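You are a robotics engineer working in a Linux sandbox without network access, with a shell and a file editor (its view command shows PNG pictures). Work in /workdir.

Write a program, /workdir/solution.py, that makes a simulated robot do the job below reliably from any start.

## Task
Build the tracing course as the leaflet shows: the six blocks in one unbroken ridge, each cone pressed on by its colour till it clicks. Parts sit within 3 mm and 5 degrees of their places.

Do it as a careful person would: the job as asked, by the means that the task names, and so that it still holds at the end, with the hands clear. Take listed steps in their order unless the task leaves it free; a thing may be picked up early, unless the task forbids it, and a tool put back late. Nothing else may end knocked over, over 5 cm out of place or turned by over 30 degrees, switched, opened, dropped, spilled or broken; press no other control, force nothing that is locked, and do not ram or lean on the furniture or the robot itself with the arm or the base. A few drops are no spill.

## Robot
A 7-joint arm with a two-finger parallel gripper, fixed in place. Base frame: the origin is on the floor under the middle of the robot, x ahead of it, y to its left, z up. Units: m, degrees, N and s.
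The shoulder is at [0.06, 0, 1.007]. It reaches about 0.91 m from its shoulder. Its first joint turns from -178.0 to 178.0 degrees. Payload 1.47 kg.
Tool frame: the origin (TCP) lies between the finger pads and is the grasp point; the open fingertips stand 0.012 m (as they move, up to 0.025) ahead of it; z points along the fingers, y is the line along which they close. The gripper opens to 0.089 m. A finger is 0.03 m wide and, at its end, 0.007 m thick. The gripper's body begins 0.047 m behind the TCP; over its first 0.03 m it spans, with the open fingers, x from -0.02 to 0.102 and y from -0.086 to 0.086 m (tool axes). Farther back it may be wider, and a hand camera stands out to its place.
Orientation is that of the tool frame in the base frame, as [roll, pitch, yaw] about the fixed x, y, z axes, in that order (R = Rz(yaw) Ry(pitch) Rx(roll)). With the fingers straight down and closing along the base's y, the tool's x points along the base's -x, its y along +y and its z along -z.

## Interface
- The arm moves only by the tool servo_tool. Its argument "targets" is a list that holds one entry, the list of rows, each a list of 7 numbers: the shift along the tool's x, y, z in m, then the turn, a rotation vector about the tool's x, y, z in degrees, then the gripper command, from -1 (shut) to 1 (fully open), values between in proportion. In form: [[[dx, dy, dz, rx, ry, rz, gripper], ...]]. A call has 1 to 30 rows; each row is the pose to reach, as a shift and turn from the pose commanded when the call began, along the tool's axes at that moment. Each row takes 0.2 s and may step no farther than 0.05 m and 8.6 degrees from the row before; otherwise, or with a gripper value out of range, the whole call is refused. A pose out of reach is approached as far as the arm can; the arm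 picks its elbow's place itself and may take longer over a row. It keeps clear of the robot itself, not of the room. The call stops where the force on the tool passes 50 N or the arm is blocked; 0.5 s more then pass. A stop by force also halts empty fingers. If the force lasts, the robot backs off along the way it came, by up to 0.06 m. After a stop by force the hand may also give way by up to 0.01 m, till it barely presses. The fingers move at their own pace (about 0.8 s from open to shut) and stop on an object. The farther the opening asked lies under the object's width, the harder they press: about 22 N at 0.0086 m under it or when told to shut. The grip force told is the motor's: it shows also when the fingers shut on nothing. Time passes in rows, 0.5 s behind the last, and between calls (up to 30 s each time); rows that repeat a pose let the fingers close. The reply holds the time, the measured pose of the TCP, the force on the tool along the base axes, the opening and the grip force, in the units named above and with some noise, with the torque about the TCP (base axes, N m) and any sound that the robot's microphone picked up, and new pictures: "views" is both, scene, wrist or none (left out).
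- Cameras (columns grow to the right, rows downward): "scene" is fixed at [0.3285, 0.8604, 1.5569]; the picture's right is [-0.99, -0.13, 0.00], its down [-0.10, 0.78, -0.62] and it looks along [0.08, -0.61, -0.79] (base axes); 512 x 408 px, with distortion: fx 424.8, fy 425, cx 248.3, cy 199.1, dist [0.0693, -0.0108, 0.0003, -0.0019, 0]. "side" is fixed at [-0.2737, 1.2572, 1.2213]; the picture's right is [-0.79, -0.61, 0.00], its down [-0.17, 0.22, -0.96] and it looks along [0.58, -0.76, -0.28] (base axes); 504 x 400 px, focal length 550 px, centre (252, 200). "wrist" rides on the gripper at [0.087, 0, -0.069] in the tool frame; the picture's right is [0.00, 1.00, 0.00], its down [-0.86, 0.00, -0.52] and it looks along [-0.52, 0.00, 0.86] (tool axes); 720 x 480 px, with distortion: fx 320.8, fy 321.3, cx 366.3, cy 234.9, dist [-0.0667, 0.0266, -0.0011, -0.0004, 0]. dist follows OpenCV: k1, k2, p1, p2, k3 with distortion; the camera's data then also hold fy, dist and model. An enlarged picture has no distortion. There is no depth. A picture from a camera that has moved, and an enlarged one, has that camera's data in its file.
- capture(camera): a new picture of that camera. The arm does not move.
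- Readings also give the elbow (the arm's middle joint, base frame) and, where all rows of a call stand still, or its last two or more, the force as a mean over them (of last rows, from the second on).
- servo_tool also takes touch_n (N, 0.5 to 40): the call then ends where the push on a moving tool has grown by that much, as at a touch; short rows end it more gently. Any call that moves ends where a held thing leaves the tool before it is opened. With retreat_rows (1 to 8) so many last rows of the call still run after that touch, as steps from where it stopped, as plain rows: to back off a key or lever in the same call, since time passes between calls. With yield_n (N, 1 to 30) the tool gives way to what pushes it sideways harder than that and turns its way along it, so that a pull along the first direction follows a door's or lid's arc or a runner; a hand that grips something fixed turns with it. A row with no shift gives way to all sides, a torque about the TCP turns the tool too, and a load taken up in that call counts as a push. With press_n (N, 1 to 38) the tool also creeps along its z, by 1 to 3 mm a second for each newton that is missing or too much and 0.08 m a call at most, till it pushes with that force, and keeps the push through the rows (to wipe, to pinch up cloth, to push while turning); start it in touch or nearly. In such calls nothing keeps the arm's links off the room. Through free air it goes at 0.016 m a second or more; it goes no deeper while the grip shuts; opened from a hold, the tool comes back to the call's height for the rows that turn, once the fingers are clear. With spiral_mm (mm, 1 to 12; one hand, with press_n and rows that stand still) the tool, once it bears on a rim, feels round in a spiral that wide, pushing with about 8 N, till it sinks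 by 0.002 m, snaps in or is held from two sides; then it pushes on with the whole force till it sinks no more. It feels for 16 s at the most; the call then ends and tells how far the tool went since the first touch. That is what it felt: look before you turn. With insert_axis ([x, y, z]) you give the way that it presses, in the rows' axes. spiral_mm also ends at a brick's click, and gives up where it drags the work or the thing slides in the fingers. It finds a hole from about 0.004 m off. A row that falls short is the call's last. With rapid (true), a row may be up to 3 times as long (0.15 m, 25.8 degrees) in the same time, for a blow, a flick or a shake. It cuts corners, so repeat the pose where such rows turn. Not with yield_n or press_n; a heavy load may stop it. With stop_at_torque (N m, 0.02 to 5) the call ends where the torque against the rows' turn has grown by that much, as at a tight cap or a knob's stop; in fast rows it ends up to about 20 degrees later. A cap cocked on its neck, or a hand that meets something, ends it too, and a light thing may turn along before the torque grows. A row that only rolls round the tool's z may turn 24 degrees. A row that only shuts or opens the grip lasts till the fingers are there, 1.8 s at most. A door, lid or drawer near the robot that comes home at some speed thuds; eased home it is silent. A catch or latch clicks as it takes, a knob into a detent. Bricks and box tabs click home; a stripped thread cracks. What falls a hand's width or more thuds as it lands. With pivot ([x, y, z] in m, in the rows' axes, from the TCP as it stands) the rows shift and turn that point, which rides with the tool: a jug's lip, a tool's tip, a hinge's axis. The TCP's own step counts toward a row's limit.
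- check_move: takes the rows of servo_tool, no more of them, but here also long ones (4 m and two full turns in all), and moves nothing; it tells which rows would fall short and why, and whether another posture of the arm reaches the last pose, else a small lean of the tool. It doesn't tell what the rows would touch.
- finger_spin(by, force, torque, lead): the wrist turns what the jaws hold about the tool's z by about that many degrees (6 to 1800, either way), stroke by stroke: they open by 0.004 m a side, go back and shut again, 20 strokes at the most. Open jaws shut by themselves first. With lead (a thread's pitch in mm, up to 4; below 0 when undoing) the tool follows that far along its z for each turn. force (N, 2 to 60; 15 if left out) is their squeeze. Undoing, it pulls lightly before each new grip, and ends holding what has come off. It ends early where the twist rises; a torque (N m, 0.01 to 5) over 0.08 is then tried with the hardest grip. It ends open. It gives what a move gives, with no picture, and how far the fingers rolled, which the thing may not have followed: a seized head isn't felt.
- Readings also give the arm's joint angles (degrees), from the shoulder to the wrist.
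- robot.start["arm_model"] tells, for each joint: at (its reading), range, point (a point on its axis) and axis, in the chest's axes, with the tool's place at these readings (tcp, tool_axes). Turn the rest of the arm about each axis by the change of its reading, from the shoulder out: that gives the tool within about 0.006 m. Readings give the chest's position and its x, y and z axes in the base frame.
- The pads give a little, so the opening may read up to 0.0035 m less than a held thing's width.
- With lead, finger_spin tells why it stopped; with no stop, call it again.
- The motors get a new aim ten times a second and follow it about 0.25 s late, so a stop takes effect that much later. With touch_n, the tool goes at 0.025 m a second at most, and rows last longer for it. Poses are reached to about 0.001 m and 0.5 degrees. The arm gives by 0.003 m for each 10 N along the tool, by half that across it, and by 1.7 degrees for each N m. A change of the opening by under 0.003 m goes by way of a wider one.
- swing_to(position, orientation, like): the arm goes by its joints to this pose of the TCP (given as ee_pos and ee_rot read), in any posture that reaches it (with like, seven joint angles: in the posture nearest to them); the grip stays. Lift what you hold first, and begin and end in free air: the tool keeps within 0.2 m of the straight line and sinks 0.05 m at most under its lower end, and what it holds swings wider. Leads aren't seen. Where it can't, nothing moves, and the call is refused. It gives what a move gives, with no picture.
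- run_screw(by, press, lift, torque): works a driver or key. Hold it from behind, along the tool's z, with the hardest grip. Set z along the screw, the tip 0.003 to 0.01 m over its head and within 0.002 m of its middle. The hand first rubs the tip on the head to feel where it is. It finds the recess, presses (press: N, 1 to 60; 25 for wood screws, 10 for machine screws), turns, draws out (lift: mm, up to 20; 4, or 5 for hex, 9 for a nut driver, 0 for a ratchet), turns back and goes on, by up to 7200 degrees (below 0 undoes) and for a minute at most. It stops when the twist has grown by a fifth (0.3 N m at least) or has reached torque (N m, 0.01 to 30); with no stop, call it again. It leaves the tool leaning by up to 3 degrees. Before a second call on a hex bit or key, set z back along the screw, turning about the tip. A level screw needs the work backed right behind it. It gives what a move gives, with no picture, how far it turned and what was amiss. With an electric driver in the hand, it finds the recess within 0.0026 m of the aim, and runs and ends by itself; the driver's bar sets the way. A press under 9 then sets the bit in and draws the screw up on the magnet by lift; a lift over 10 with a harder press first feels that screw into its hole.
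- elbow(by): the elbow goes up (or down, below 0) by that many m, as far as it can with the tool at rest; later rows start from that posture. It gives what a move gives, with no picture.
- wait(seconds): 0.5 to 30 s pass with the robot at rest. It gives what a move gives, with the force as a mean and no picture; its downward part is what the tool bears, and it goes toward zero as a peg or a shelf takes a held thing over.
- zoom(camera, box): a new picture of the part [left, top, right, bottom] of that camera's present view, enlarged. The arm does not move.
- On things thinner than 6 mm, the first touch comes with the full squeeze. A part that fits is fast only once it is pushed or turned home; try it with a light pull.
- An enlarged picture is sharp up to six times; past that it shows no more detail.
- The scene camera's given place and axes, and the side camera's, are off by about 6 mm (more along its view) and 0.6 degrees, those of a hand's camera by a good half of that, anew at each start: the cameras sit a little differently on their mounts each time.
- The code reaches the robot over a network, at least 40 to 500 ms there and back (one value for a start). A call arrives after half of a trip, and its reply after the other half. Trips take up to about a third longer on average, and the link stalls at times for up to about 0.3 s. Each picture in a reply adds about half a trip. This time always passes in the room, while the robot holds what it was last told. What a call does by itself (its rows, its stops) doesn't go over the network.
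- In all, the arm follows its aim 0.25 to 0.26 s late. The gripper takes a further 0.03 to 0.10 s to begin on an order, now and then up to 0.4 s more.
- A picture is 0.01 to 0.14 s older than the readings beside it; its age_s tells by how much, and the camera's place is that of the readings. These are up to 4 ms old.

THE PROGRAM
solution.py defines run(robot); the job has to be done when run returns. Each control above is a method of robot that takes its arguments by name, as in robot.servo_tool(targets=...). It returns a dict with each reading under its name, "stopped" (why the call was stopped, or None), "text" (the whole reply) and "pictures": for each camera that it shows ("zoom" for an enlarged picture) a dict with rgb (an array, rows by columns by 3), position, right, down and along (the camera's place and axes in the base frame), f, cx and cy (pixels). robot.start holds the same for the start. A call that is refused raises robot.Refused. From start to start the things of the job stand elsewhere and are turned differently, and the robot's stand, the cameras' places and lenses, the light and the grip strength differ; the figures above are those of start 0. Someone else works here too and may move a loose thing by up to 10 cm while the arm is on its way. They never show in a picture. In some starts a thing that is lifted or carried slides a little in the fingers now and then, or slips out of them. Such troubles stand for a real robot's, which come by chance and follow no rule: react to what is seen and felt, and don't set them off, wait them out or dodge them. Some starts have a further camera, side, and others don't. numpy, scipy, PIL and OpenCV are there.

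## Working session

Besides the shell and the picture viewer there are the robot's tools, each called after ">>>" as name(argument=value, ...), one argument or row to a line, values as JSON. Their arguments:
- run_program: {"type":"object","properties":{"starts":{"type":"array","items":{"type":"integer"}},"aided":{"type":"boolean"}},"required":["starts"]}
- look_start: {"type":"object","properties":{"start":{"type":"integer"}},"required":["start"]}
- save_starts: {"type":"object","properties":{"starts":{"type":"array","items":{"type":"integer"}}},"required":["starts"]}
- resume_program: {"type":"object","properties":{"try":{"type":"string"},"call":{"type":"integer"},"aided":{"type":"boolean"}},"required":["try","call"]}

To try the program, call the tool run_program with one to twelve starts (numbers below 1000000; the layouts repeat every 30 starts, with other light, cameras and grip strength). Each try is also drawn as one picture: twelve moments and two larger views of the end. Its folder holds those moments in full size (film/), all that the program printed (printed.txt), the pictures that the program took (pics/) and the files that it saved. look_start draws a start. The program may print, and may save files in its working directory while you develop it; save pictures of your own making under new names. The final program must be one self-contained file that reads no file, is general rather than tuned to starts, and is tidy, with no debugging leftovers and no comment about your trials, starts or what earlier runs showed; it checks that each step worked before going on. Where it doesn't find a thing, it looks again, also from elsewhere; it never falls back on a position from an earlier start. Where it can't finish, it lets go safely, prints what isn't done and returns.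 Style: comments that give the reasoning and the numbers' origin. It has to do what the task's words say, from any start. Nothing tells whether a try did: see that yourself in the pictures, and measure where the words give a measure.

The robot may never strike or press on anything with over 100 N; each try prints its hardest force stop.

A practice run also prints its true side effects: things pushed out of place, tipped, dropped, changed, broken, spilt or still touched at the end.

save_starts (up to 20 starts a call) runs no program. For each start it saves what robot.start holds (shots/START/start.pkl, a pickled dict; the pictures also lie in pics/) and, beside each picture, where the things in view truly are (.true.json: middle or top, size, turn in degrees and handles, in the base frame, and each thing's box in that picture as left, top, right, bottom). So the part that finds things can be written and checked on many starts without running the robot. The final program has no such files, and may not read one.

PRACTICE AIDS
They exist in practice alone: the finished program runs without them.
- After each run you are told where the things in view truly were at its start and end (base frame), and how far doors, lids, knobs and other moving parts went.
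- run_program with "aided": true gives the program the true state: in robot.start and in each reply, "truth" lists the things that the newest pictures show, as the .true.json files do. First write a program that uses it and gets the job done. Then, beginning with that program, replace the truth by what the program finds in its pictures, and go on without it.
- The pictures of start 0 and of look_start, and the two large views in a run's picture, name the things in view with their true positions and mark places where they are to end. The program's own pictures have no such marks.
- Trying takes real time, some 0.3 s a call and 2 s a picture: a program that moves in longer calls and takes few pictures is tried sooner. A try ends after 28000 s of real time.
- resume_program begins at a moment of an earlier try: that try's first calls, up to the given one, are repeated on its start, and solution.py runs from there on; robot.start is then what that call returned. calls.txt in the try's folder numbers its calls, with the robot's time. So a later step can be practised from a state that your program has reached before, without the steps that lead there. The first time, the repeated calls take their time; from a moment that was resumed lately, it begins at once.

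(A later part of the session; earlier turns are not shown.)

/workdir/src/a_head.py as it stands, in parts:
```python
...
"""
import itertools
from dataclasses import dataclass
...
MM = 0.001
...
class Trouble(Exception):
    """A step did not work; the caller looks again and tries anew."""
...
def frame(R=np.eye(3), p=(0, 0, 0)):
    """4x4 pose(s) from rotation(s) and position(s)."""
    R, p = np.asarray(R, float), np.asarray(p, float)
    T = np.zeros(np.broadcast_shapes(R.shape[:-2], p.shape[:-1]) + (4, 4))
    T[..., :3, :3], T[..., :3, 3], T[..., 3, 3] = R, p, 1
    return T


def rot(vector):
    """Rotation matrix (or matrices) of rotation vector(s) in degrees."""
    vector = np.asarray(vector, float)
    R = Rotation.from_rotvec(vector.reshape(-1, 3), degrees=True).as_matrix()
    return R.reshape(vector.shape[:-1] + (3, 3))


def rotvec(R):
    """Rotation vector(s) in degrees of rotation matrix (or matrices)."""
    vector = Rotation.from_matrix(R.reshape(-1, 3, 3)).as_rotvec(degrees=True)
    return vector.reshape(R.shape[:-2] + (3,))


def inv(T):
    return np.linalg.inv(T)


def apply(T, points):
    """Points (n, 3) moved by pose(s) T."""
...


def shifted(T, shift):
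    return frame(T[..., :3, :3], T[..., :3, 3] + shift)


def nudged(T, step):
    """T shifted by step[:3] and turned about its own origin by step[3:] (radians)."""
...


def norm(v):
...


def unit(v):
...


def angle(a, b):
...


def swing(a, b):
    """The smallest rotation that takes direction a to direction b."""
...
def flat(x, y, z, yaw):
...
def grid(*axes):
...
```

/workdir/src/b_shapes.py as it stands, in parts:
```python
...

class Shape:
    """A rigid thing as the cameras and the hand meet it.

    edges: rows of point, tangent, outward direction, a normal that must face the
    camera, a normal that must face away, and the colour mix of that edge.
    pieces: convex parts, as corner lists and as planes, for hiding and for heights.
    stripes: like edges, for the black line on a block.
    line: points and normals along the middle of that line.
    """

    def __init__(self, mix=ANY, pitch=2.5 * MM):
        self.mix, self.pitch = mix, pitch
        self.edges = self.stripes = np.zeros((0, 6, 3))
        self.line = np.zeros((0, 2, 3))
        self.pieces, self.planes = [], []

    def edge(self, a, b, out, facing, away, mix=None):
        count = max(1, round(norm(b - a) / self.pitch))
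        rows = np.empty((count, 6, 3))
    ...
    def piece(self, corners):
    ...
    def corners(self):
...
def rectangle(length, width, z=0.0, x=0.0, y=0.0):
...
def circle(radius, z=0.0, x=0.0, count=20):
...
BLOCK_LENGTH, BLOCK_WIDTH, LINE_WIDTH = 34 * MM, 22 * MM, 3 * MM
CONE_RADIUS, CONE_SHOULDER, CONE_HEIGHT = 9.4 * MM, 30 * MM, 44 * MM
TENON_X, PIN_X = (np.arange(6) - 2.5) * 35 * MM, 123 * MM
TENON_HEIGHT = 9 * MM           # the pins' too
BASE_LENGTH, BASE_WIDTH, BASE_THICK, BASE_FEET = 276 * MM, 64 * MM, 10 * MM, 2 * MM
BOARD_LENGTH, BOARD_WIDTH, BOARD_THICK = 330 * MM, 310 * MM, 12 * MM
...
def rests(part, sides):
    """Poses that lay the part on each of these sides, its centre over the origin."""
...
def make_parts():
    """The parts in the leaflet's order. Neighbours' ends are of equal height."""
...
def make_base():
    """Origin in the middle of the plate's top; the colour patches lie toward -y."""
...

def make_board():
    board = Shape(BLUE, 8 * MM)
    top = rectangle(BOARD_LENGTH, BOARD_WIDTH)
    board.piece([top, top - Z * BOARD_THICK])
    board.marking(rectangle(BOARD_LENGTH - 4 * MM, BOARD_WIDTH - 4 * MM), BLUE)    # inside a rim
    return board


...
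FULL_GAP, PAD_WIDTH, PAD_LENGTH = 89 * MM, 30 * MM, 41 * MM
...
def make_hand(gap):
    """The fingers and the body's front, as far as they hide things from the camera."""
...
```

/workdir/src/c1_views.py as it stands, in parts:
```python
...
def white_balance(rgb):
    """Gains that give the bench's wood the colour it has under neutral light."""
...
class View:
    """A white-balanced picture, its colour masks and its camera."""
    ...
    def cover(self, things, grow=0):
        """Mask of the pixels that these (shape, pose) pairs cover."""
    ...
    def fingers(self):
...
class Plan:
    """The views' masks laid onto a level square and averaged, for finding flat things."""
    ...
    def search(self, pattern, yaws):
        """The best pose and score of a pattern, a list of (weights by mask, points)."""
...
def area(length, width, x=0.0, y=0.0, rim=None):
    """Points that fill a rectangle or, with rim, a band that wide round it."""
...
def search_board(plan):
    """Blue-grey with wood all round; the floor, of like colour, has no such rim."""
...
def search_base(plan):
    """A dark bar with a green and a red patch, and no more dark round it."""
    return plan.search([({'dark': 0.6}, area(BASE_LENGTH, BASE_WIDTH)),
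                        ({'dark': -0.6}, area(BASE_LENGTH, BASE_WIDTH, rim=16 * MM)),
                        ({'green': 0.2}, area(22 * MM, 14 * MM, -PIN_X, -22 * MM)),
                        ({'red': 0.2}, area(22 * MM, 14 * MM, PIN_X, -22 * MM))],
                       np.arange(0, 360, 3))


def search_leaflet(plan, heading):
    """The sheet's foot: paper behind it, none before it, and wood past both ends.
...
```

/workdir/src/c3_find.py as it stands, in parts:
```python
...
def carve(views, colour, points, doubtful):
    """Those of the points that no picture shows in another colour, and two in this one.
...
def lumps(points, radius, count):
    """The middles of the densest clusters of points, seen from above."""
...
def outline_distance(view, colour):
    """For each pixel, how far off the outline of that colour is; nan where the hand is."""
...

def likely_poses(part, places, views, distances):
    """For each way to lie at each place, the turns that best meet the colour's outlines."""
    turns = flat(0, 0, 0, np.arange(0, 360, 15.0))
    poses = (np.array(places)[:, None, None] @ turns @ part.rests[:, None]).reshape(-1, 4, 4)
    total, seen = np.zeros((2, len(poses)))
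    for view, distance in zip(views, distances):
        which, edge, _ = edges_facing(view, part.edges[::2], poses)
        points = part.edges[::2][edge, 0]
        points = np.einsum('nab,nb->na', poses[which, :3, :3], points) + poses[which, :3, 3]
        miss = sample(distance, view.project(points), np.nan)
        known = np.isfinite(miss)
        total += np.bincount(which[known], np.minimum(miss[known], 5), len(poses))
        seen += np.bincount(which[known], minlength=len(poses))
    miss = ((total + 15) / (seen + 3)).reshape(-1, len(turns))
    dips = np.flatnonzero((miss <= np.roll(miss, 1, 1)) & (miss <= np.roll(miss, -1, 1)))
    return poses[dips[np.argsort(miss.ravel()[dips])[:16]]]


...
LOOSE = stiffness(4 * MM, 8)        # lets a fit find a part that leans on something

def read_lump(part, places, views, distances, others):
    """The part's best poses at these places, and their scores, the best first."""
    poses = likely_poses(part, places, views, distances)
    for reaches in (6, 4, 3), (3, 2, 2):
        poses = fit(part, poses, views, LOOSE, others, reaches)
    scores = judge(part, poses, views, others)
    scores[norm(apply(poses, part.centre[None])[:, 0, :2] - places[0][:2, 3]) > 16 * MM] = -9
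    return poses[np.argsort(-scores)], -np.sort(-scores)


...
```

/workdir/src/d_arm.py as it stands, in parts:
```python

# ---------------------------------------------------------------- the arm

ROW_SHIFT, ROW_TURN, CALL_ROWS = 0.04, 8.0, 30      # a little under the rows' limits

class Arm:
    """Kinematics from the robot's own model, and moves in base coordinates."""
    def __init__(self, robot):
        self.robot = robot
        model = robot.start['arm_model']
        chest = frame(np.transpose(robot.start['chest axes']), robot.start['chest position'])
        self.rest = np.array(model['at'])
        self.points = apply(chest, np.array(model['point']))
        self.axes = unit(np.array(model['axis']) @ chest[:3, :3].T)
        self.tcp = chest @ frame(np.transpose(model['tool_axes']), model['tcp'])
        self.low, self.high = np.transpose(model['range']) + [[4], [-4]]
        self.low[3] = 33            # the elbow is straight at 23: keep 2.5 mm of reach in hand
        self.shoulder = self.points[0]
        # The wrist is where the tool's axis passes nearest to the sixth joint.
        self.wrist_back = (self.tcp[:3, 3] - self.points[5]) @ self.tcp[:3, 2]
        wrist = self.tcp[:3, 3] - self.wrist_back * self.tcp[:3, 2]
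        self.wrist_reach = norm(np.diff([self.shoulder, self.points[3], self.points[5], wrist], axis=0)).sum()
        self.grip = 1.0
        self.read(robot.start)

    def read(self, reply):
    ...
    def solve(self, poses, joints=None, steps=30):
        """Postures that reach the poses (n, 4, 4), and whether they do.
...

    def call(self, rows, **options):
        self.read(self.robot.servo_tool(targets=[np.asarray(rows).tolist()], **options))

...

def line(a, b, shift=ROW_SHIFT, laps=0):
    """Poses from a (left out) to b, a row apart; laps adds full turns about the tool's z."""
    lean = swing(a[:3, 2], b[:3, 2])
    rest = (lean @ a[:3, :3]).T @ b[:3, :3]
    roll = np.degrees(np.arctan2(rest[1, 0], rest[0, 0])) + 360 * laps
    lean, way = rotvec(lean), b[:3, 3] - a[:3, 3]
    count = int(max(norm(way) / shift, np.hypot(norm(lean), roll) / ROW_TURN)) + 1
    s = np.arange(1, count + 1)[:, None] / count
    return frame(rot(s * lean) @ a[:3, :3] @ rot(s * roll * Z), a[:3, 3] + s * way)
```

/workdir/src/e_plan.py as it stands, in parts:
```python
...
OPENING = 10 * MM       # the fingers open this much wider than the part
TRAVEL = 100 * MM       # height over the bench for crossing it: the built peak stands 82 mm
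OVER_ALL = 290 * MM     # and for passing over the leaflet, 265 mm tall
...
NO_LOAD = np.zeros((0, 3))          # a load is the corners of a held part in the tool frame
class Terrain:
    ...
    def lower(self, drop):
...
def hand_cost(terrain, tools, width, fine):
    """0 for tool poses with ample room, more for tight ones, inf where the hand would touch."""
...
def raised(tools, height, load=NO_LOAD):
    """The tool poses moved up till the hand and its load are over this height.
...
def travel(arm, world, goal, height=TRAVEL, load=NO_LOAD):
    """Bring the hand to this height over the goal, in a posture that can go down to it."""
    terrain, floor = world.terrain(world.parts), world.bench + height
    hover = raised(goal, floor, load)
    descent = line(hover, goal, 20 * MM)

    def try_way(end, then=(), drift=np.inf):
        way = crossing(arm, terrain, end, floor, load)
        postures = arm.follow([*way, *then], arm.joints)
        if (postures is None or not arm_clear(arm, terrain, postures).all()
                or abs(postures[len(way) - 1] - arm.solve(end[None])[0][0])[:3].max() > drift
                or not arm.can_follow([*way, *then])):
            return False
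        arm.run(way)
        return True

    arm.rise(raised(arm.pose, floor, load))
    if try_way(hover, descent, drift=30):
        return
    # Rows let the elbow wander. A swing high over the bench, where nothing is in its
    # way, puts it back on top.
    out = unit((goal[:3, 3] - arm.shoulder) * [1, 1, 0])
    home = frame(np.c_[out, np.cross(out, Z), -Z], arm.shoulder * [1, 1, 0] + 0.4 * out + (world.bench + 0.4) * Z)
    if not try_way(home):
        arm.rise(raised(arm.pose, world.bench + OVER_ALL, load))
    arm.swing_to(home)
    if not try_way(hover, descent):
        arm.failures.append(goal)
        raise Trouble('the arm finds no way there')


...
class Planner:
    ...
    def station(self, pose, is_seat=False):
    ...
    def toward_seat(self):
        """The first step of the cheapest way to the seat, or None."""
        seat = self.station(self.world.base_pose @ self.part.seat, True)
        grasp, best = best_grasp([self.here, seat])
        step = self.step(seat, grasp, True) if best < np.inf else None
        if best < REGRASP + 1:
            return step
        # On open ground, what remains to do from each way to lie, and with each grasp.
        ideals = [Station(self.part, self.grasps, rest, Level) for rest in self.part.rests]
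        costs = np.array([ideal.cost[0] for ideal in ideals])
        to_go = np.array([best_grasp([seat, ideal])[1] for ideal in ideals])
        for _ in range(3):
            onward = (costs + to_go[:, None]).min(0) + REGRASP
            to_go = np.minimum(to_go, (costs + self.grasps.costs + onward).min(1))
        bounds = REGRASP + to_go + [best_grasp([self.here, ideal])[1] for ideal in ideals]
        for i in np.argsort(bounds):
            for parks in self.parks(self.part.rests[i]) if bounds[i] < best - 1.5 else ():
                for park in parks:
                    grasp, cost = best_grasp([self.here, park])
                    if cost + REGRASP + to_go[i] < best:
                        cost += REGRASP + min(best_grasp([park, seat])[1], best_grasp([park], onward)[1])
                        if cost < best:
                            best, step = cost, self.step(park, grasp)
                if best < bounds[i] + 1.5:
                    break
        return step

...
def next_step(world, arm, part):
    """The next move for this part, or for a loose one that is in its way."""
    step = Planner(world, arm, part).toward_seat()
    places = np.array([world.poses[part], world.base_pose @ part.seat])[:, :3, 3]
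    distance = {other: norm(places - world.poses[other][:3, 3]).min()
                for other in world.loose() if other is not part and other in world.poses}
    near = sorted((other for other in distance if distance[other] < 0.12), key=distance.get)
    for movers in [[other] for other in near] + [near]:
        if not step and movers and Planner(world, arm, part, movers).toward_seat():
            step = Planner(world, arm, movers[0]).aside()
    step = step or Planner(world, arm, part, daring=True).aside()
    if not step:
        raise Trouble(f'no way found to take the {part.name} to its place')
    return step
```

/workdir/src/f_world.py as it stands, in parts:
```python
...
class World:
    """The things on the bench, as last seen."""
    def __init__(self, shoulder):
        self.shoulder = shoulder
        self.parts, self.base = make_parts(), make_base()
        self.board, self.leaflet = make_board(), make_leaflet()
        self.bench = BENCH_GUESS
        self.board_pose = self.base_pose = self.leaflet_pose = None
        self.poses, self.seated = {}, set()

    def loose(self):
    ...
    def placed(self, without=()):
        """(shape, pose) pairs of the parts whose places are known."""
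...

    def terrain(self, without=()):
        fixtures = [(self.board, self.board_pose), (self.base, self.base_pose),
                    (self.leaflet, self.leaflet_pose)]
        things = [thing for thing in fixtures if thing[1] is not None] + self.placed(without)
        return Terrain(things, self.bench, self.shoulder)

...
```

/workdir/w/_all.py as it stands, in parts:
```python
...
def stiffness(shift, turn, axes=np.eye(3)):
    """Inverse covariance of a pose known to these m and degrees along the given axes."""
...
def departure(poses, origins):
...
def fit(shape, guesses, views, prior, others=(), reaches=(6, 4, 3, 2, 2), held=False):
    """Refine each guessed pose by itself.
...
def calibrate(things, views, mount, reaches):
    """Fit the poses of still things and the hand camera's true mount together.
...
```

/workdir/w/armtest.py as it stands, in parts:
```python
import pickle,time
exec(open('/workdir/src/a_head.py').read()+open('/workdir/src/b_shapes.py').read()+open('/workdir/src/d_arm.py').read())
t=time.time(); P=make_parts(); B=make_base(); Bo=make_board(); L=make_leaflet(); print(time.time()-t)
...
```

```bash
cd /workdir; python3 - <<'E'
import re
def sub(f,a,b,n=1):
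    s=open(f).read(); assert s.count(a)>=1,(f,a); open(f,'w').write(s.replace(a,b) if n==0 else s.replace(a,b,n))
f='src/d_arm.py'
s=open(f).read()
i=s.index("    def call(self, rows"); j=s.index("def line(a, b")
s=s[:i]+'''    def failed_at(self, tools):
        """Which tool poses are much like one that has failed before."""
        alike = np.zeros(len(tools), bool)
        for failure in self.failures:
            miss = departure(tools, failure)
            alike |= (norm(miss[:, :3]) < 15 * MM) & (norm(miss[:, 3:]) < np.radians(8))
        return alike

    def call(self, rows, **options):
        """A stop is expected only of a call that feels its way, as the options ask."""
        self.read(self.robot.servo_tool(targets=[np.asarray(rows).tolist()], **options))
        if self.stopped and not options:
            raise Trouble(self.stopped)

    def run(self, path, **options):
        """Go through near poses and settle; ends early, with .stopped set, at a touch.

        Rows count from the commanded pose, which in free air is the measured one.
        """
        path = [*path, path[-1]]
        while path:
            rows = self.rows(path[:CALL_ROWS])
            turned = norm(rows[:, 3:6]) > 170           # a rotation vector wraps at 180
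            count = np.argmax(turned) if turned.any() else len(rows)
            self.call(rows[:count], **options)
            path = [] if self.stopped else path[count:]

    def move(self, pose, shift=ROW_SHIFT, **options):
        self.run(line(self.pose, pose, shift), **options)

    def rise(self, height, load):
        """Go straight up till the hand and its load are over this height."""
        pose = raised(self.pose, height, load)
        if pose[2, 3] > self.pose[2, 3] + 3 * MM:
            self.move(pose, 20 * MM)

    def stay(self, rows, **options):
        """Rows that stand still: unlike a move, they add no error to the pose."""
        self.call([[0, 0, 0, 0, 0, 0, self.grip]] * rows, **options)

    def set_gap(self, gap):
        grip = float(np.clip(2 * gap / FULL_GAP - 1, -1, 1))
        if grip != self.grip:
            self.grip = grip
            self.stay(2)

    def swing_to(self, pose):
        """Go by the joints, to the usual posture for this pose."""
        angles = Rotation.from_matrix(pose[:3, :3]).as_euler('xyz', degrees=True)
        try:
            self.read(self.robot.swing_to(position=pose[:3, 3].tolist(), orientation=angles.tolist(),
                                          like=self.solve(pose[None])[0][0].tolist()))
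        except self.robot.Refused as refusal:
            raise Trouble(f'the arm cannot swing there ({refusal})') from None


def line(a, b, shift=ROW_SHIFT):
    """Poses from a (left out) to b, a row apart."""
    turn, way = rotvec(b[:3, :3] @ a[:3, :3].T), b[:3, 3] - a[:3, 3]
    count = int(max(norm(way) / shift, norm(turn) / ROW_TURN)) + 1
    shares = np.arange(1, count + 1)[:, None] / count
    return frame(rot(shares * turn) @ a[:3, :3], a[:3, 3] + shares * way)
'''
s=s.replace("""        self.grip = 1.0
""","""        self.grip = 1.0
        self.failures = []          # tool poses not to be planned for again
""")
s=s.replace("\n# ---------------------------------------------------------------- the arm","\n\n# ---------------------------------------------------------------- the arm",1)
open(f,'w').write(s)
f='src/e_plan.py'
sub(f,"terrain, floor = world.terrain(world.parts), world.bench + height","terrain, floor = world.terrain(), world.bench + height")
sub(f,"    arm.rise(raised(arm.pose, floor, load))","    arm.rise(floor, load)")
sub(f,"        arm.rise(raised(arm.pose, world.bench + OVER_ALL, load))","        arm.rise(world.bench + OVER_ALL + 50 * MM, load)        # a swing may sink by 50 mm")
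sub(f,"""    home = frame(np.c_[out, np.cross(out, Z), -Z], arm.shoulder * [1, 1, 0] + 0.4 * out + (world.bench + 0.4) * Z)
""","""    home = frame(np.c_[-out, np.cross(Z, out), -Z], [*(arm.shoulder + 0.4 * out)[:2], world.bench + 0.4])
""")

f='src/c1_views.py'
sub(f,"""    \"\"\"A dark bar with a green and a red patch, and no more dark round it.\"\"\"
    return plan.search([({'dark': 0.6}, area(BASE_LENGTH, BASE_WIDTH)),
""","""    \"\"\"A dark bar, maybe with blocks on, a green and a red patch, and no more dark round it.\"\"\"
    return plan.search([({'dark': 0.6, 'orange': 0.3}, area(BASE_LENGTH, BASE_WIDTH)),
""")

f='src/c3_find.py'
s=open(f).read()
i=s.index("def likely_poses("); j=s.index("    total, seen = np.zeros((2, len(poses)))",i)
s=s[:i]+'''FLAT = np.eye(4)[None]
# A part that leans on something: a fit finds it from within some 10 degrees.
ASLANT = frame(rot([lean * rot(way * Z) @ X for lean, count in ((0, 1), (15, 6), (30, 12))
                    for way in np.arange(count) * 360 / count]))


def likely_poses(part, spots, leans, views, distances):
    """Of all ways to lie at the spots, those that best meet the colour's outlines."""
    turns = flat(0, 0, 0, np.arange(0, 360, 15.0))
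    poses = (leans[:, None, None] @ turns @ part.rests[:, None]).reshape(-1, 4, 4)
    feet = np.c_[apply(poses, part.centre[None])[:, 0, :2], apply(poses, part.corners)[..., 2].min(1)]
    poses = np.concatenate([shifted(poses, spot - feet) for spot in spots])
'''+s[j:]
s=s.replace("np.argsort(miss.ravel()[dips])[:16]","np.argsort(miss.ravel()[dips])[:15 + len(leans)]")
i=s.index("def read_lump(")
s=s[:i]+'''def read_lump(part, spots, leans, views, distances, others):
    """The part's best poses at these spots, and their scores, the best first."""
    poses = likely_poses(part, spots, leans, views, distances)
    for reaches in (6, 4, 3), (3, 2, 2):
        poses = fit(part, poses, views, LOOSE, others, reaches)
    scores = judge(part, poses, views, others)
    scores[norm(apply(poses, part.centre[None])[:, 0, :2] - spots[0][:2]) > 16 * MM] = -9
    return poses[np.argsort(-scores)], -np.sort(-scores)


def identify(parts, lumps, leans, views, others):
    """Give each of the like-coloured parts the lump and pose that it fits best.

    lumps: for each, its spot on every level that it may lie on. Returns for each part
    found its pose, its score, and its lead over the best other reading of that lump.
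    """
    if not lumps:
        return {}
    distances = [outline_distance(view, parts[0].colour) for view in views]
    readings = [[read_lump(part, spots, leans, views, distances, others) for spots in lumps]
                for part in parts]
    table = np.array([[scores[0] for _, scores in row] for row in readings])
    found = {}
    for i, j in zip(*linear_sum_assignment(table, maximize=True)):
        poses, scores = readings[i][j]
        rivals = [*np.delete(table[:, j], i), *scores[apart(parts[i], poses, poses[0]) > 8 * MM], -1]
        found[parts[i]] = poses[0], scores[0], scores[0] - max(rivals)
    return found


def find_parts(world, views, leans):
    """Look for the parts whose places are not known, within 0.42 m of the board's middle."""
    ticks = np.arange(-0.42, 0.42, 4 * MM)
    points = grid(ticks, ticks, np.arange(6, 50, 6) * MM) + [*world.board_pose[:2, 3], world.bench]
    found = {}
    for colour in 'orange', 'green', 'red':
        parts = [part for part in world.parts if part.colour == colour and part not in world.poses]
        if parts:
            middles = lumps(carve(views, colour, points, world.coloured()), 20 * MM, len(parts) + 3)
            spots = [[np.r_[middle, level] for level in world.levels(middle)] for middle in middles]
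            found.update(identify(parts, spots, leans, views, world.placed()))
    return found


def apart(part, poses, pose):
    """How far the farthest corner lies from where it would at the other pose."""
    points = Z * [[0], [CONE_HEIGHT]] if part.is_cone else part.corners
    return norm(apply(poses, points) - apply(pose, points)).max(-1)


def settled(part, pose):
    """The pose made exactly level if the part lies on one of its sides.

    A cone's spin does not show: it is chosen so that its y is level.
    """
    R = pose[:3, :3]
    if part.is_cone:
        y = unit(np.cross(R[:, 2], -Z + 1e-6 * X))
        R = np.c_[np.cross(y, R[:, 2]), y, R[:, 2]]
    ups = part.rests[:, 2, :3] @ R.T
    if angle(ups, Z).min() < 5:
        R = swing(ups[angle(ups, Z).argmin()], Z) @ R
    return frame(R, apply(pose, part.centre[None])[0] - R @ part.centre)
'''
open(f,'w').write(s)

f='src/b_shapes.py'
sub(f,"""def make_board():""",'''def make_patches():
    patches = Shape()
    for x in (-PIN_X, PIN_X):
        patches.piece([rectangle(24 * MM, 16 * MM, z, x, -22 * MM) for z in (0, MM)])
    return patches


def make_board():''')
f='src/f_world.py'
sub(f,"""        self.parts, self.base = make_parts(), make_base()
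""","""        self.parts, self.base, self.patches = make_parts(), make_base(), make_patches()
""")
sub(f,"""        self.poses, self.seated = {}, set()
""","""        self.poses, self.seated, self.clicked = {}, set(), set()

    def seat_of(self, part):
        return self.base_pose @ part.seat

    def note(self, part, pose):
        \"\"\"Record where a part is seen. In its seat it has 0.4 mm of play; the task allows 3.\"\"\"
        self.seated.discard(part)
        self.poses[part] = settled(part, pose)
        if apart(part, pose, self.seat_of(part)) < 2.5 * MM and (part in self.clicked or not part.is_cone):
            self.seated.add(part)
            self.poses[part] = self.seat_of(part)

    def move_base(self, pose):
        self.base_pose = pose
        self.poses.update({part: self.seat_of(part) for part in self.seated})
""")
sub(f,"""    def terrain(self, without=()):""","""    def coloured(self):
        \"\"\"(shape, pose) pairs of all that is known to bear the parts' colours.\"\"\"
        return [(self.leaflet, self.leaflet_pose), (self.patches, self.base_pose), *self.placed()]

    def levels(self, spot):
        \"\"\"The heights that a part's lowest corner may rest at, near this spot.\"\"\"
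        levels = []
        for pose, size in ((self.base_pose, [BASE_LENGTH, BASE_WIDTH]),
                           (self.board_pose, [BOARD_LENGTH, BOARD_WIDTH])):
            x, y, _ = apply(inv(pose), np.array([[*spot, pose[2, 3]]]))[0]
            outside = (abs(np.array([x, y])) - np.divide(size, 2)).max()
            if outside < 5 * MM:
                levels.append(apply(pose, np.array([[x, y, 0]]))[0, 2])
            if outside < -15 * MM:
                return levels
        return levels + [self.bench]

    def terrain(self, without=()):""")
sub('src/e_plan.py',"self.station(self.world.base_pose @ self.part.seat, True)","self.station(self.world.seat_of(self.part), True)")
sub('src/e_plan.py',"world.base_pose @ part.seat])","world.seat_of(part)])")
E
cat > src/g_look.py <<'E'


# ---------------------------------------------------------------- looking

SURE, PLAUSIBLE = 0.3, 0.05     # scores of judge(); wrong shapes and places score under 0


class Eyes:
    """Looks with the hand camera and keeps the world up to date."""

    def __init__(self, robot, arm, world):
        self.robot, self.arm, self.world = robot, arm, world
        self.gains, self.mount = np.ones(3), np.eye(4)
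        self.on_tool = inv(arm.pose) @ View(robot.start['pictures']['wrist'], 1).told
        self.surveys = 0
        self.oddities = []          # spots of stray colour that a survey has looked into

    def capture(self, camera='wrist'):
        return self.robot.capture(camera=camera)['pictures'][camera]

    def view(self, picture):
        view = View(picture, self.gains, (make_hand(self.arm.gap), inv(self.on_tool)))
        view.camera = view.told @ self.mount
        return view

    def look(self):
        return self.view(self.capture())

    def pictures_of(self, target, stands, clearance=OVER_ALL):
        """Pictures of the target from those of the stands that the arm can take.

        A stand is the camera's side (0 is beyond the target, as seen from the robot),
        its height over the target, and the slants of its view to try.
        """
        out = unit((target - self.arm.shoulder) * [1, 1, 0])
        pictures = []
        for side, height, slants in stands[::1 if self.arm.joints[6] < 0 else -1]:
            for slant in slants:
                right = rot(side * Z) @ np.cross(out, Z)
                along = rot(-slant * right) @ -Z
                camera = frame(np.c_[right, np.cross(along, right), along], target + along * height / along[2])
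                tool = raised(camera @ inv(self.on_tool), self.world.bench + clearance)
                if not (self.arm.solve(tool[None])[1][0]
                        and hand_cost(self.world.terrain(), tool, BLOCK_LENGTH, True) == 0):
                    continue
                with suppress(Trouble):
                    travel(self.arm, self.world, tool, clearance)
                    pictures.append(self.capture())
                    break
        return pictures

    def find_kit(self):
        """Roughly where the board is: by the fixed camera, or else by a sweep of the hand's."""
        world = self.world
        if world.board_pose is not None:
            return world.board_pose[:3, 3]
        middle = np.r_[world.shoulder[:2], world.bench + BOARD_THICK]
        pictures = [self.capture('scene')]
        if self.surveys:
            for side in range(-120, 121, 40):
                pictures += self.pictures_of(middle + rot(side * Z) @ X * 0.5, [(0, 0.5, (0, -15))])
        views = [View(picture, white_balance(picture['rgb'])) for picture in pictures]
        return search_board(Plan(views, middle, 0.9, 10 * MM))[0][:3, 3]

    def survey(self):
        """Find everything anew, from a ring of stands that is turned a little each time."""
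        self.arm.rise(self.world.bench + TRAVEL, NO_LOAD)
        self.arm.set_gap(0)         # shut fingers hide least
        middle = self.find_kit()
        turn = (0, 20, -20)[self.surveys % 3]
        self.surveys += 1
        stands = [(side + turn, 0.38, (28, 20, 12, 36)) for side in (-135, -45, 45, 135)]
        stands.insert(2, (turn, 0.52, (0, -10)))
        pictures = self.pictures_of(middle, stands)
        if len(pictures) < 3:
            self.world.board_pose = None
            raise Trouble('the kit cannot be seen from enough sides')
        self.gains = white_balance(np.concatenate([picture['rgb'] for picture in pictures]))
        views = [self.view(picture) for picture in pictures]
        self.locate_fixtures(views, middle)
        self.locate_parts(views)

    def locate_fixtures(self, views, middle):
        world = self.world
        board, score = search_board(Plan(views, middle, 0.3, 5 * MM))
        if score < 0.4:
            world.board_pose = None
            raise Trouble('the board is not found')
        middle, (x, y, _) = board[:3, 3], board[:3, 3] - world.shoulder
        base, _ = search_base(Plan(views, middle + 8 * MM * Z, 0.45, 4 * MM))
        leaflet, _ = search_leaflet(Plan(views, middle - BOARD_THICK * Z, 0.6, 6 * MM),
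                                    np.degrees(np.arctan2(y, x)))
        # Board and leaflet stand level; the base may lie aslant over the board's edge.
        things = [(world.board, board, stiffness(0.05, [0.05, 0.05, 10])),
                  (world.base, base, stiffness(0.02, [3, 3, 10])),
                  (world.leaflet, leaflet, stiffness(0.05, [0.05, 0.05, 10]))]
        things += [(part, base @ part.seat, None) for part in ()]
        mount, (board, base, leaflet) = calibrate(things, views, self.mount, (10, 8, 6, 4, 3, 2, 2, 2))
        world.board_pose, world.leaflet_pose = board, leaflet
        world.move_base(base)
        if judge(world.base, base[None], views, world.placed(world.loose()))[0] < PLAUSIBLE:
            raise Trouble('the base is not found')
        self.mount, world.bench = mount, board[2, 3] - BOARD_THICK

    def locate_parts(self, views):
        """First the parts in their seats, then the plain ones, then the rest from nearer."""
        world = self.world
        world.poses = dict(world.placed(world.loose()))
        for part in list(world.seated):
            pose, score = self.refit(part, world.poses[part], views, stiffness(2 * MM, 2))
            world.note(part, pose)
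            if score < PLAUSIBLE or part not in world.seated:
                world.seated.discard(part)
                del world.poses[part]
        for part, (pose, score, lead) in find_parts(world, views, FLAT).items():
            if score > SURE and lead > 0.1:
                world.note(part, pose)
            else:
                stands = [(side, 0.2, (30, 15, 45)) for side in (-110, 0, 110)]
                views += map(self.view, self.pictures_of(pose[:3, 3], stands, TRAVEL))
        for part, (pose, score, _) in find_parts(world, views, ASLANT).items():
            if score > PLAUSIBLE:
                world.note(part, pose)

    def refit(self, part, pose, views, prior):
        others = self.world.placed([part])
        poses = fit(part, pose, views, prior, others, (10, 6, 4, 3, 2, 2))
        return poses[0], judge(part, poses, views, others)[0]

    def confirm(self, part, pose, view):
        """The pose of a part that is due here, made exact.

        One picture tells little of depth, so the height and tilt are kept nearly as known.
        """
        pose, score = self.refit(part, pose, [view], stiffness([5 * MM, 5 * MM, 0.5 * MM], [1, 1, 8]))
        if score < PLAUSIBLE:
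            raise Trouble(f'the {part.name} is not where it was')
        return pose

    def check_clear(self, view, spot, held=()):
        """Make sure that no part has turned up within 70 mm of where the hand will go down."""
        world = self.world
        near = Shape()
        near.piece([circle(70 * MM, z) for z in (0, 40 * MM)])
        stray = ((view.masks['orange'] | view.masks['green'] | view.masks['red'])
                 & view.cover([(near, frame(p=spot))])
                 & ~view.cover([*world.coloured(), *held, *view.fingers()], 8))
        stray = ndimage.binary_opening(stray, np.ones((9, 9)))      # 5 mm across at the least
        if stray.any() and not any(norm(spot - other) < 20 * MM for other in self.oddities):
            self.oddities.append(spot)
            raise Trouble('something has been moved')

    def held_pose(self, part, guess, view):
        """Where the part is in the tool frame, or None if it does not show there.

        The pads fix it across; along them it may have slid or turned.
        """
        tool = view.told @ inv(self.on_tool)
        prior = stiffness([3 * MM, MM, 3 * MM], [0.5, 5, 0.5], tool[:3, :3])
        others = self.world.placed([part])
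        slid = grid(np.array([-6, 0, 6]) * MM, [0], np.array([-3, 3, 9, 15]) * MM, [0], np.radians([-15, 0, 15]), [0])
        for slides in np.zeros((1, 6)), slid:
            poses = tool @ nudged(np.eye(4), slides) @ guess
            for reaches in (12, 8, 5), (3, 2, 2):
                poses = fit(part, poses, [view], prior, others, reaches, held=True)
            scores = judge(part, poses, [view], others, held=True)
            if scores.max() > SURE:
                break
        return inv(tool) @ poses[scores.argmax()] if scores.max() > PLAUSIBLE else None

    def base_pose(self, view, held):
        """The base as this picture shows it; it may have been nudged or have rocked."""
        world = self.world
        others = [*world.placed(), *held]
        for height, tilt in (0.7 * MM, 0.2), (5 * MM, 3):
            prior = stiffness([5 * MM, 5 * MM, height], [0.2, tilt, 3], world.base_pose[:3, :3])
            poses = fit(world.base, world.base_pose, [view], prior, others, (12, 8, 5, 3, 2, 2))
            if judge(world.base, poses, [view], others)[0] > SURE:
                if apart(world.base, poses[0], world.base_pose) > 2 * MM:
                    world.move_base(poses[0])
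                return poses[0]
        raise Trouble('the base is not where it was')
E
sed -i '/things += \[(part, base @ part.seat, None)/d' src/g_look.py
sed -i 's/^import itertools$/import itertools\nfrom contextlib import suppress/' src/a_head.py
sed -i 's/^        self.edges = self.stripes = np.zeros((0, 6, 3))$/&/; s/^class Shape:$/class Shape:/' src/b_shapes.py
python3 - <<'E'
f='/workdir/src/b_shapes.py'; s=open(f).read()
s=s.replace("""    line: points and normals along the middle of that line.
    \"\"\"
""","""    line: points and normals along the middle of that line.
    \"\"\"
    is_cone = False
""")
open(f,'w').write(s)
E
cat > src/h_job.py <<'E'


# ---------------------------------------------------------------- the job

APPROACH = 16 * MM      # a part pauses this high over the plate, to be measured against it
MOST_STEPS, MOST_TROUBLES = 40, 14


class Builder:
    """Takes the parts to their seats, and checks each thing that it does."""

    def __init__(self, robot):
        self.arm = Arm(robot)
        self.world = World(self.arm.shoulder)
        self.eyes = Eyes(robot, self.arm, self.world)
        self.step = None            # the step under way
        self.held = None            # its part's pose in the tool frame, while in the fingers
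        self.steps = 0

    def load(self):
        return NO_LOAD if self.held is None else apply(self.held, self.step.part.corners)

    def carried(self):
        """The held part as a list of one (shape, pose) pair."""
        return [(self.step.part, self.arm.pose @ self.held)]

    def lift(self):
        self.arm.rise(self.world.bench + TRAVEL, self.load())

    def check_grip(self):
        """The pads give, so the opening may read up to 3.5 mm under the part's width."""
        if not -4 * MM < self.arm.gap - self.step.width < 2 * MM:
            raise Trouble(f'the {self.step.part.name} is not held right')

    def descend(self, tool):
        """Go straight down to this tool pose, and stop at any touch on the way."""
        arm = self.arm
        over = raised(tool, self.world.bench + TRAVEL, self.load())
        arm.run([*line(arm.pose, over, 5 * MM), *line(over, tool, 5 * MM)], touch_n=4)
        if norm(arm.pose[:3, 3] - tool[:3, 3]) > 3 * MM:
            raise Trouble('something is in the way')

    def pick(self):
        arm, step, world = self.arm, self.step, self.world
        arm.set_gap(step.width + OPENING)
        travel(arm, world, step.start @ step.grasp)
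        view = self.eyes.look()
        step.start = world.poses[step.part] = self.eyes.confirm(step.part, step.start, view)
        self.eyes.check_clear(view, step.start[:3, 3])
        try:
            self.descend(step.start @ step.grasp)
            arm.set_gap(0)
            self.check_grip()
        except Trouble:
            arm.failures.append(step.start @ step.grasp)
            raise
        self.held = inv(step.grasp)
        del world.poses[step.part]
        world.clicked.discard(step.part)
        self.lift()

    def carry_over(self, pose):
        """Carry the part to over this pose, and look."""
        travel(self.arm, self.world, pose @ inv(self.held), load=self.load())
        self.check_grip()
        return self.eyes.look()

    def set_down(self, pose):
        """Lay the held part down at this pose, by feel for the last 5 mm."""
        arm, part = self.arm, self.step.part
        view = self.carry_over(pose)
        held = self.eyes.held_pose(part, self.held, view)
        self.held = self.held if held is None else held
        self.eyes.check_clear(view, pose[:3, 3], self.carried())
        tool = pose @ inv(self.held)
        self.descend(shifted(tool, 5 * MM * Z))
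        arm.move(shifted(tool, -6 * MM * Z), MM, touch_n=2)
        self.world.poses[part] = pose
        self.release()

    def release(self):
        self.held = None
        self.arm.set_gap(self.step.width + OPENING)
        self.lift()

    def measure(self, seat, view):
        """The seat's pose as the picture shows it, and the part's pose in the fingers.

        Both come from one picture, so the camera's own error drops out between them.
        """
        held = self.eyes.held_pose(self.step.part, self.held, view)
        if held is None:
            raise Trouble(f'the {self.step.part.name} does not show in the fingers')
        self.held = held
        return self.eyes.base_pose(view, self.carried()) @ seat

    def seat(self):
        """Bring the held part to its seat and press it home."""
        arm, world, part = self.arm, self.world, self.step.part
        seat = inv(world.base_pose) @ self.step.end         # for a cone, with its spin
        view = self.carry_over(self.step.end)
        place = self.measure(seat, view)
        self.eyes.check_clear(view, place[:3, 3], self.carried())
        terrain = world.terrain()
        terrain.lower(2 * MM)
        if hand_cost(terrain, place @ inv(self.held), self.step.width, True) == np.inf:
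            raise Trouble(f'the {part.name} has slid too far in the fingers')
        # Neighbours stand 1 mm apart: come down 3 mm farther off, then close up.
        beside = [part.seat[0, 3] - other.seat[0, 3] for other in world.seated]
        approach = frame(p=[3 * MM * sum(np.sign(x) for x in beside if abs(x) < 40 * MM), 0, APPROACH])
        approach = part.seat @ approach @ inv(part.seat) @ seat
        self.descend(place @ inv(seat) @ approach @ inv(self.held))
        for _ in range(3):
            place = self.measure(seat, self.eyes.look())
            if self.insert(place):
                break
            arm.move(place @ inv(seat) @ approach @ inv(self.held), 4 * MM, touch_n=8)
        else:
            arm.failures.append(arm.pose)
            raise Trouble(f'the {part.name} does not go home')
        world.note(part, world.seat_of(part))
        self.release()
        self.inspect(part)

    def insert(self, place):
        """Lower the part onto its tenon or pin. Whether it went home."""
        arm, part = self.arm, self.step.part
        tool, up = place @ inv(self.held), place[:3, 2]
        over = shifted(tool, (TENON_HEIGHT + 3 * MM) * up)
        arm.run([*line(arm.pose, over, 2 * MM), *line(over, shifted(tool, -3 * MM * up), MM)], touch_n=3)
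        heard = arm.heard

        def height():
            return (arm.pose[:3, 3] - tool[:3, 3]) @ up

        down = (-up @ arm.pose[:3, :3]).tolist()
        if height() > TENON_HEIGHT + 2.5 * MM:
            return False
        if height() > TENON_HEIGHT - 3 * MM:        # on the rim: feel round for the way in
            arm.stay(3, press_n=4, spiral_mm=3, insert_axis=down)
            heard += arm.heard
        if part.is_cone and 'snap' not in heard and height() < TENON_HEIGHT - 3 * MM:
            arm.stay(8, press_n=12, insert_axis=down)
            heard += arm.heard
            arm.stay(5, press_n=1, insert_axis=down)
        elif 1.5 * MM < height() < TENON_HEIGHT - 3 * MM and not part.is_cone:
            arm.stay(8, press_n=5, insert_axis=down)
            arm.stay(5, press_n=1, insert_axis=down)
        if 'snap' in heard:
            self.world.clicked.add(part)
        return 'snap' in heard if part.is_cone else height() < 2.5 * MM

    def inspect(self, part):
        """See that the part just let go of sits in its seat."""
        view = self.eyes.look()
        place = self.eyes.base_pose(view, []) @ part.seat
        if apart(part, self.eyes.confirm(part, place, view), place) > 2.5 * MM:
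            raise Trouble(f'the {part.name} does not sit right')

    def recover(self):
        """After trouble, end with empty fingers over the bench."""
        arm = self.arm
        if self.held is not None and arm.gap > 10 * MM:
            try:
                self.lift()
                self.set_down(self.step.start)      # where it came from there was room
            except Trouble:
                arm.move(shifted(arm.pose, Z * (self.world.bench - arm.pose[2, 3])), 3 * MM, touch_n=2)
        if self.step:
            self.release()
        self.step = None

    def build(self):
        """Go on from a fresh survey. True once a survey shows the course complete."""
        world = self.world
        self.eyes.survey()
        if not world.loose():
            return True
        while world.loose() and self.steps < MOST_STEPS:
            part = world.loose()[0]
            if part not in world.poses:
                raise Trouble(f'the {part.name} is not found')
            self.step = next_step(world, self.arm, part)
            self.steps += 1
            self.pick()
            if self.step.is_seat:
                self.seat()
            else:
                self.set_down(self.step.end)
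        return False


def run(robot):
    builder = Builder(robot)
    for _ in range(MOST_TROUBLES):
        try:
            if builder.build():
                print('The course is built.')
                return
        except Trouble as trouble:
            print(f'Looking again: {trouble}.')
            with suppress(Trouble):
                builder.recover()
    print('Not done:', ', '.join(part.name for part in builder.world.loose()) or 'the last check')
E
cat > w/dev_tail.py <<'E'


# ==== development logging (not part of the final file)
import pickle, time as _time
np.set_printoptions(precision=1, suppress=True, linewidth=200)
_LOG = []; _S = {'truth': {}, 't': 0.0}
_NAME = {'green cone': 'start cone', 'red cone': 'finish cone'}
def _p(*a): _LOG.append(f"{_S['t']:6.1f} " + ' '.join(str(x) for x in a)); open('log.txt', 'a').write(_LOG[-1] + '\n')
class _Robot:
    def __init__(s, r): s.r = r; s.start = r.start; s.Refused = r.Refused; s.n = 0
    def __getattr__(s, k):
        f = getattr(s.r, k)
        def g(**kw):
            rep = f(**kw); s.n += 1
            _S['t'] = rep.get('time_s', _S['t'])
            for t in rep.get('truth', []): _S['truth'][t['name']] = t
            if k in ('servo_tool', 'swing_to'):
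                o = {a: b for a, b in kw.items() if a not in ('targets', 'position', 'orientation', 'like', 'insert_axis')}
                _p(f'#{s.n}', k[:5], len(kw.get('targets', [[]])[0]), o or '', np.array(rep['ee_pos']) * 1e3, 'F', np.array(rep.get('mean force', rep['contact_force'])), 'gap', rep['finger_gap'], 'q', np.round(rep['joint angles']).astype(int), (rep['stopped'] or '')[:70], rep.get('heard', ''))
            if k == 'check_move' and 'would fall short' in rep: _p('check_move', rep['text'][:300].replace('\n', ' | '))
            return rep
        return g
def _err(part, pose):
    t = _S['truth'].get(_NAME.get(part.name, part.name))
    if not t: return ''
    c = apply(pose, (part.corners.max(0) + part.corners.min(0))[None] / 2)[0]
    return f"err {(c - t['centre']) * 1e3} tilt {angle(pose[:3, 2], Z):.0f}/{t['tilt']}"
def _wrap(cls, name, after):
    f = getattr(cls, name)
    def g(*a, **k):
        r = f(*a, **k); after(r, *a); return r
    setattr(cls, name, g)
_judge = judge
def judge(part, poses, views, others, held=False):
    r = _judge(part, poses, views, others, held); _S['score'] = r.max()
    if len(views) == 1: _p('   judge', getattr(part, 'name', 'base'), len(poses), '%.2f' % r.max())
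    return r
_VIEWS = []
def _keep(r, self, picture):
    _VIEWS.append(dict(picture=picture, gap=self.arm.gap, gains=self.gains, mount=self.mount, on_tool=self.on_tool, t=_S['t'], truth=dict(_S['truth']),
                       poses={p.name: T for p, T in self.world.poses.items()}, fixtures=(self.world.board_pose, self.world.base_pose, self.world.leaflet_pose),
                       held=None if _S['b'].held is None else (_S['b'].step.part.name, _S['b'].held)))
    _p('   view', len(_VIEWS) - 1)
_wrap(Eyes, 'view', _keep)
_wrap(Eyes, 'confirm', lambda r, s, part, pose, view: _p('   confirm', part.name, 'moved', (r[:3, 3] - pose[:3, 3]) * 1e3, rotvec(r[:3, :3] @ pose[:3, :3].T), _err(part, r)))
_wrap(Eyes, 'held_pose', lambda r, s, part, g, view: _p('   held', None if r is None else ((r[:3, 3] - g[:3, 3]) * 1e3, rotvec(r[:3, :3] @ g[:3, :3].T), _err(part, s.arm.pose @ r))))
_wrap(Eyes, 'base_pose', lambda r, s, view, held: _p('   base', (inv(s.world.base_pose) @ r)[:3, 3] * 1e3, rotvec((inv(s.world.base_pose) @ r)[:3, :3])))
_wrap(Eyes, 'survey', lambda r, s: [_p('   survey', p.name, p in s.world.seated, _err(p, s.world.poses[p]) if p in s.world.poses else 'MISSING') for p in s.world.parts])
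_find = find_parts
def find_parts(world, views, leans):
    t = _time.process_time(); r = _find(world, views, leans)
    _p('   find', len(views), {p.name[:4]: (round(float(a), 2), round(float(b), 2)) for p, (_, a, b) in r.items()}, 'cpu %.0f' % (_time.process_time() - t)); return r
_next = next_step
def next_step(world, arm, part):
    s = _next(world, arm, part); tl = lambda T: int(round(angle(T[:3, 2], -Z) * (1 if T[2, 0] > 0 else -1)))
    _p('STEP', s.part.name, 'seat' if s.is_seat else 'park', tl(s.start @ s.grasp), tl(s.end @ s.grasp), round(s.width * 1e3)); return s
def _ins(r, s, place):
    e = inv(place) @ s.arm.pose @ s.held
    _p('   insert', r, 'rel', e[:3, 3] * 1e3, rotvec(e[:3, :3])); _S.setdefault('ins', []).append(np.round(np.r_[(inv(s.world.base_pose)[:3, :3] @ place[:3, :3] @ e[:3, 3])] * 1e3, 1).tolist())
_wrap(Builder, 'insert', _ins)
_init = Builder.__init__
def _i(s, r): _init(s, r); _S['b'] = s
Builder.__init__ = _i
_ti = Trouble.__init__
def _t(s, *a): _ti(s, *a); _p('TROUBLE', *a)
Trouble.__init__ = _t
_run = run
def run(robot):
    try: _run(_Robot(robot))
    finally:
        pickle.dump(_VIEWS, open('views.pkl', 'wb'))
        print('t', _S['t'], 'cpu %.0f' % _time.process_time(), 'steps', _S['b'].steps)
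E
cat > mk.sh <<'E'
#!/bin/bash
cd /workdir; cat src/*.py > solution.py
[ "$1" = dev ] && cat w/dev_tail.py >> solution.py
python3 -m pyflakes solution.py 2>/dev/null; python3 -m py_compile solution.py; wc -l solution.py
E
chmod +x mk.sh; ./mk.sh dev
cat > w/t13.py <<'E'
from lib import *
class Fake: pass
for i in list(map(int,sys.argv[1:])) or range(30):
    D,T,views=load(i)
    r=Fake(); r.start=D[0]; arm=Arm(r); w=World(arm.shoulder); e=Eyes(r,arm,w)
    mid=np.array(T['course kit board']['centre'])+[.01,-.01,.006]
    sb=search_board(Plan(views,mid,0.3,.005))[1]
    t=time.time()
    e.locate_fixtures(views,mid)
    sc=judge(w.base,w.base_pose[None],views,[])[0]
    f=find_parts(w,views,FLAT); un=[]
    for p,(pose,s,l) in f.items():
        if s>SURE and l>.1: w.note(p,pose)
        else: un.append((p.name,round(s,2),round(l,2)))
    f=find_parts(w,views,ASLANT)
    for p,(pose,s,l) in f.items():
        un.append(('->',round(s,2),round(l,2))); w.note(p,pose)
    bad=[]
    for p in w.parts:
        tt=T[{'green cone':'start cone','red cone':'finish cone'}.get(p.name,p.name)]
        if p not in w.poses: bad.append((p.name,'missing')); continue
        pose=w.poses[p]; c=apply(pose,(p.corners.max(0)+p.corners.min(0))[None]/2)[0]
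        if norm(c-tt['centre'])>.0035 or abs(angle(pose[:3,2],Z)-tt['tilt'])>6: bad.append((p.name,(c-tt['centre'])*1e3,angle(pose[:3,2],Z),tt['tilt']))
    print(i,'board %.2f base %.2f'%(sb,sc),'leaf',np.round((w.leaflet_pose[2,3]-.74)*1e3,1),un,'BAD' if bad else '',bad or '','t %.0f'%(time.time()-t),flush=True)
E
cd w; export OMP_NUM_THREADS=1; (python3 t13.py 0 4 7 > o1.txt 2>&1 &); python3 t13.py 22 24 23 > o2.txt 2>&1; sleep 5; cat o1.txt o2.txt
```

```text
1897 solution.py
0 board 0.84 base 0.70 leaf 0.5 []   t 18
4 board 0.79 base 0.35 leaf -1.0 []   t 19
7 board 0.76 base 0.63 leaf -0.7 [('wave block', np.float64(1.49), np.float64(0.06)), ('->', np.float64(1.49), np.float64(1.25))] BAD [('peak block', array([ 4.2645, -1.2175,  2.5046]), np.float64(8.604430025466034), 23)] t 20
22 board 0.78 base 0.40 leaf 1.5 []   t 18
24 board 0.79 base 0.63 leaf 0.4 []   t 20
23 board 0.79 base 0.66 leaf 0.5 []   t 19
```

```bash
cd /workdir; python3 - <<'E'
def sub(f,a,b,n=1):
    s=open(f).read(); assert s.count(a)>=1,(f,a); open(f,'w').write(s.replace(a,b) if n==0 else s.replace(a,b,n))
f='src/c3_find.py'
sub(f,"""def settled(part, pose):""",'''def lies_flat(part, pose):
    """Whether the part lies on one of its sides; a fit tells its tilt to 2 degrees."""
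    if part.is_cone:
        return abs((angle(pose[:3, 2], Z) + 45) % 90 - 45) < 5
    return angle(part.rests[:, 2, :3], pose[2, :3]).min() < 5


def settled(part, pose):''')
sub(f,"""    ups = part.rests[:, 2, :3] @ R.T
    if angle(ups, Z).min() < 5:
        R = swing(ups[angle(ups, Z).argmin()], Z) @ R
""","""    if lies_flat(part, pose):
        ups = part.rests[:, 2, :3] @ R.T
        R = swing(ups[ups[:, 2].argmax()], Z) @ R
""")
sub('src/g_look.py',"if score > SURE and lead > 0.1:","if score > SURE and lead > 0.1 and lies_flat(part, pose):")
sub('w/t13.py',"if s>SURE and l>.1:","if s>SURE and l>.1 and lies_flat(p,pose):")
E
./mk.sh dev; cd w; OMP_NUM_THREADS=1 python3 t13.py 7
```

```text
1904 solution.py
7 board 0.76 base 0.63 leaf -0.7 [('peak block', np.float64(0.46), np.float64(0.27)), ('wave block', np.float64(1.49), np.float64(0.06)), ('->', np.float64(1.08), np.float64(0.61)), ('->', np.float64(1.49), np.float64(1.25))]   t 22
```

>>> run_program(
  starts=[12],
  aided=true,
)

```text
start 12: the program ran to its end; ended at 1134 s after 923 calls; force stops 0; side effects: none; picture: runs/014_start12/film.png
truly, at the start (base frame, m): course base middle [0.4, 0.5, 0.763], turned -90.0 degrees; ramp block middle [0.27, 0.387, 0.769], turned 30.0 degrees; arch block middle [0.505, 0.542, 0.775], turned -82.0 degrees; step block middle [0.357, 0.685, 0.765], turned 86.0 degrees; hollow block middle [0.488, 0.31, 0.765], turned 87.0 degrees; peak block middle [0.312, 0.613, 0.781], turned -123.0 degrees; wave block middle [0.51, 0.428, 0.769], turned -18.0 degrees; start cone middle [0.462, 0.65, 0.774], turned 105.0 degrees; finish cone middle [0.231, 0.446, 0.762], turned -179.0 degrees; course kit board middle [0.4, 0.5, 0.746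], turned -90.0 degrees
truly, at the end (base frame, m): course base middle [0.4, 0.5, 0.763], turned -90.0 degrees; ramp block middle [0.4, 0.588, 0.781], turned -90.0 degrees; arch block middle [0.507, 0.539, 0.775], turned -82.0 degrees; step block middle [0.357, 0.685, 0.765], turned 86.0 degrees; hollow block middle [0.488, 0.31, 0.765], turned 87.0 degrees; peak block middle [0.312, 0.613, 0.781], turned -123.0 degrees; wave block middle [0.51, 0.428, 0.769], turned -18.0 degrees; start cone middle [0.462, 0.65, 0.774], turned 105.0 degrees; finish cone middle [0.231, 0.446, 0.762], turned -179.0 degrees; course kit board middle [0.4, 0.5, 0.746], turned -90.0 degrees; course leaflet middle [0.71, 0.596, 0.873], turned -81.0 degrees; yellow plug middle [0.477, 0.877, 0.746], turned -11.0 degrees
Looking again: the arm finds no way there.
Looking again: the arm finds no way there.
Looking again: the kit cannot be seen from enough sides.
Looking again: something is in the way.
Looking again: the arm finds no way there.
Looking again: the kit cannot be seen from enough sides.
Looking again: the arm finds no way there.
Looking again: the arm finds no way there.
Looking again: the kit cannot be seen from enough sides.
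Looking again: the kit cannot be seen from enough sides.
Looking again: something is in the way.
Looking again: the kit cannot be seen from enough sides.
Looking again: the kit cannot be seen from enough sides.
Looking again: something is in the way.
Not done: arch block, step block, hollow block, peak block, wave block, green cone, red cone
t 1133.9 cpu 264 steps 9
```

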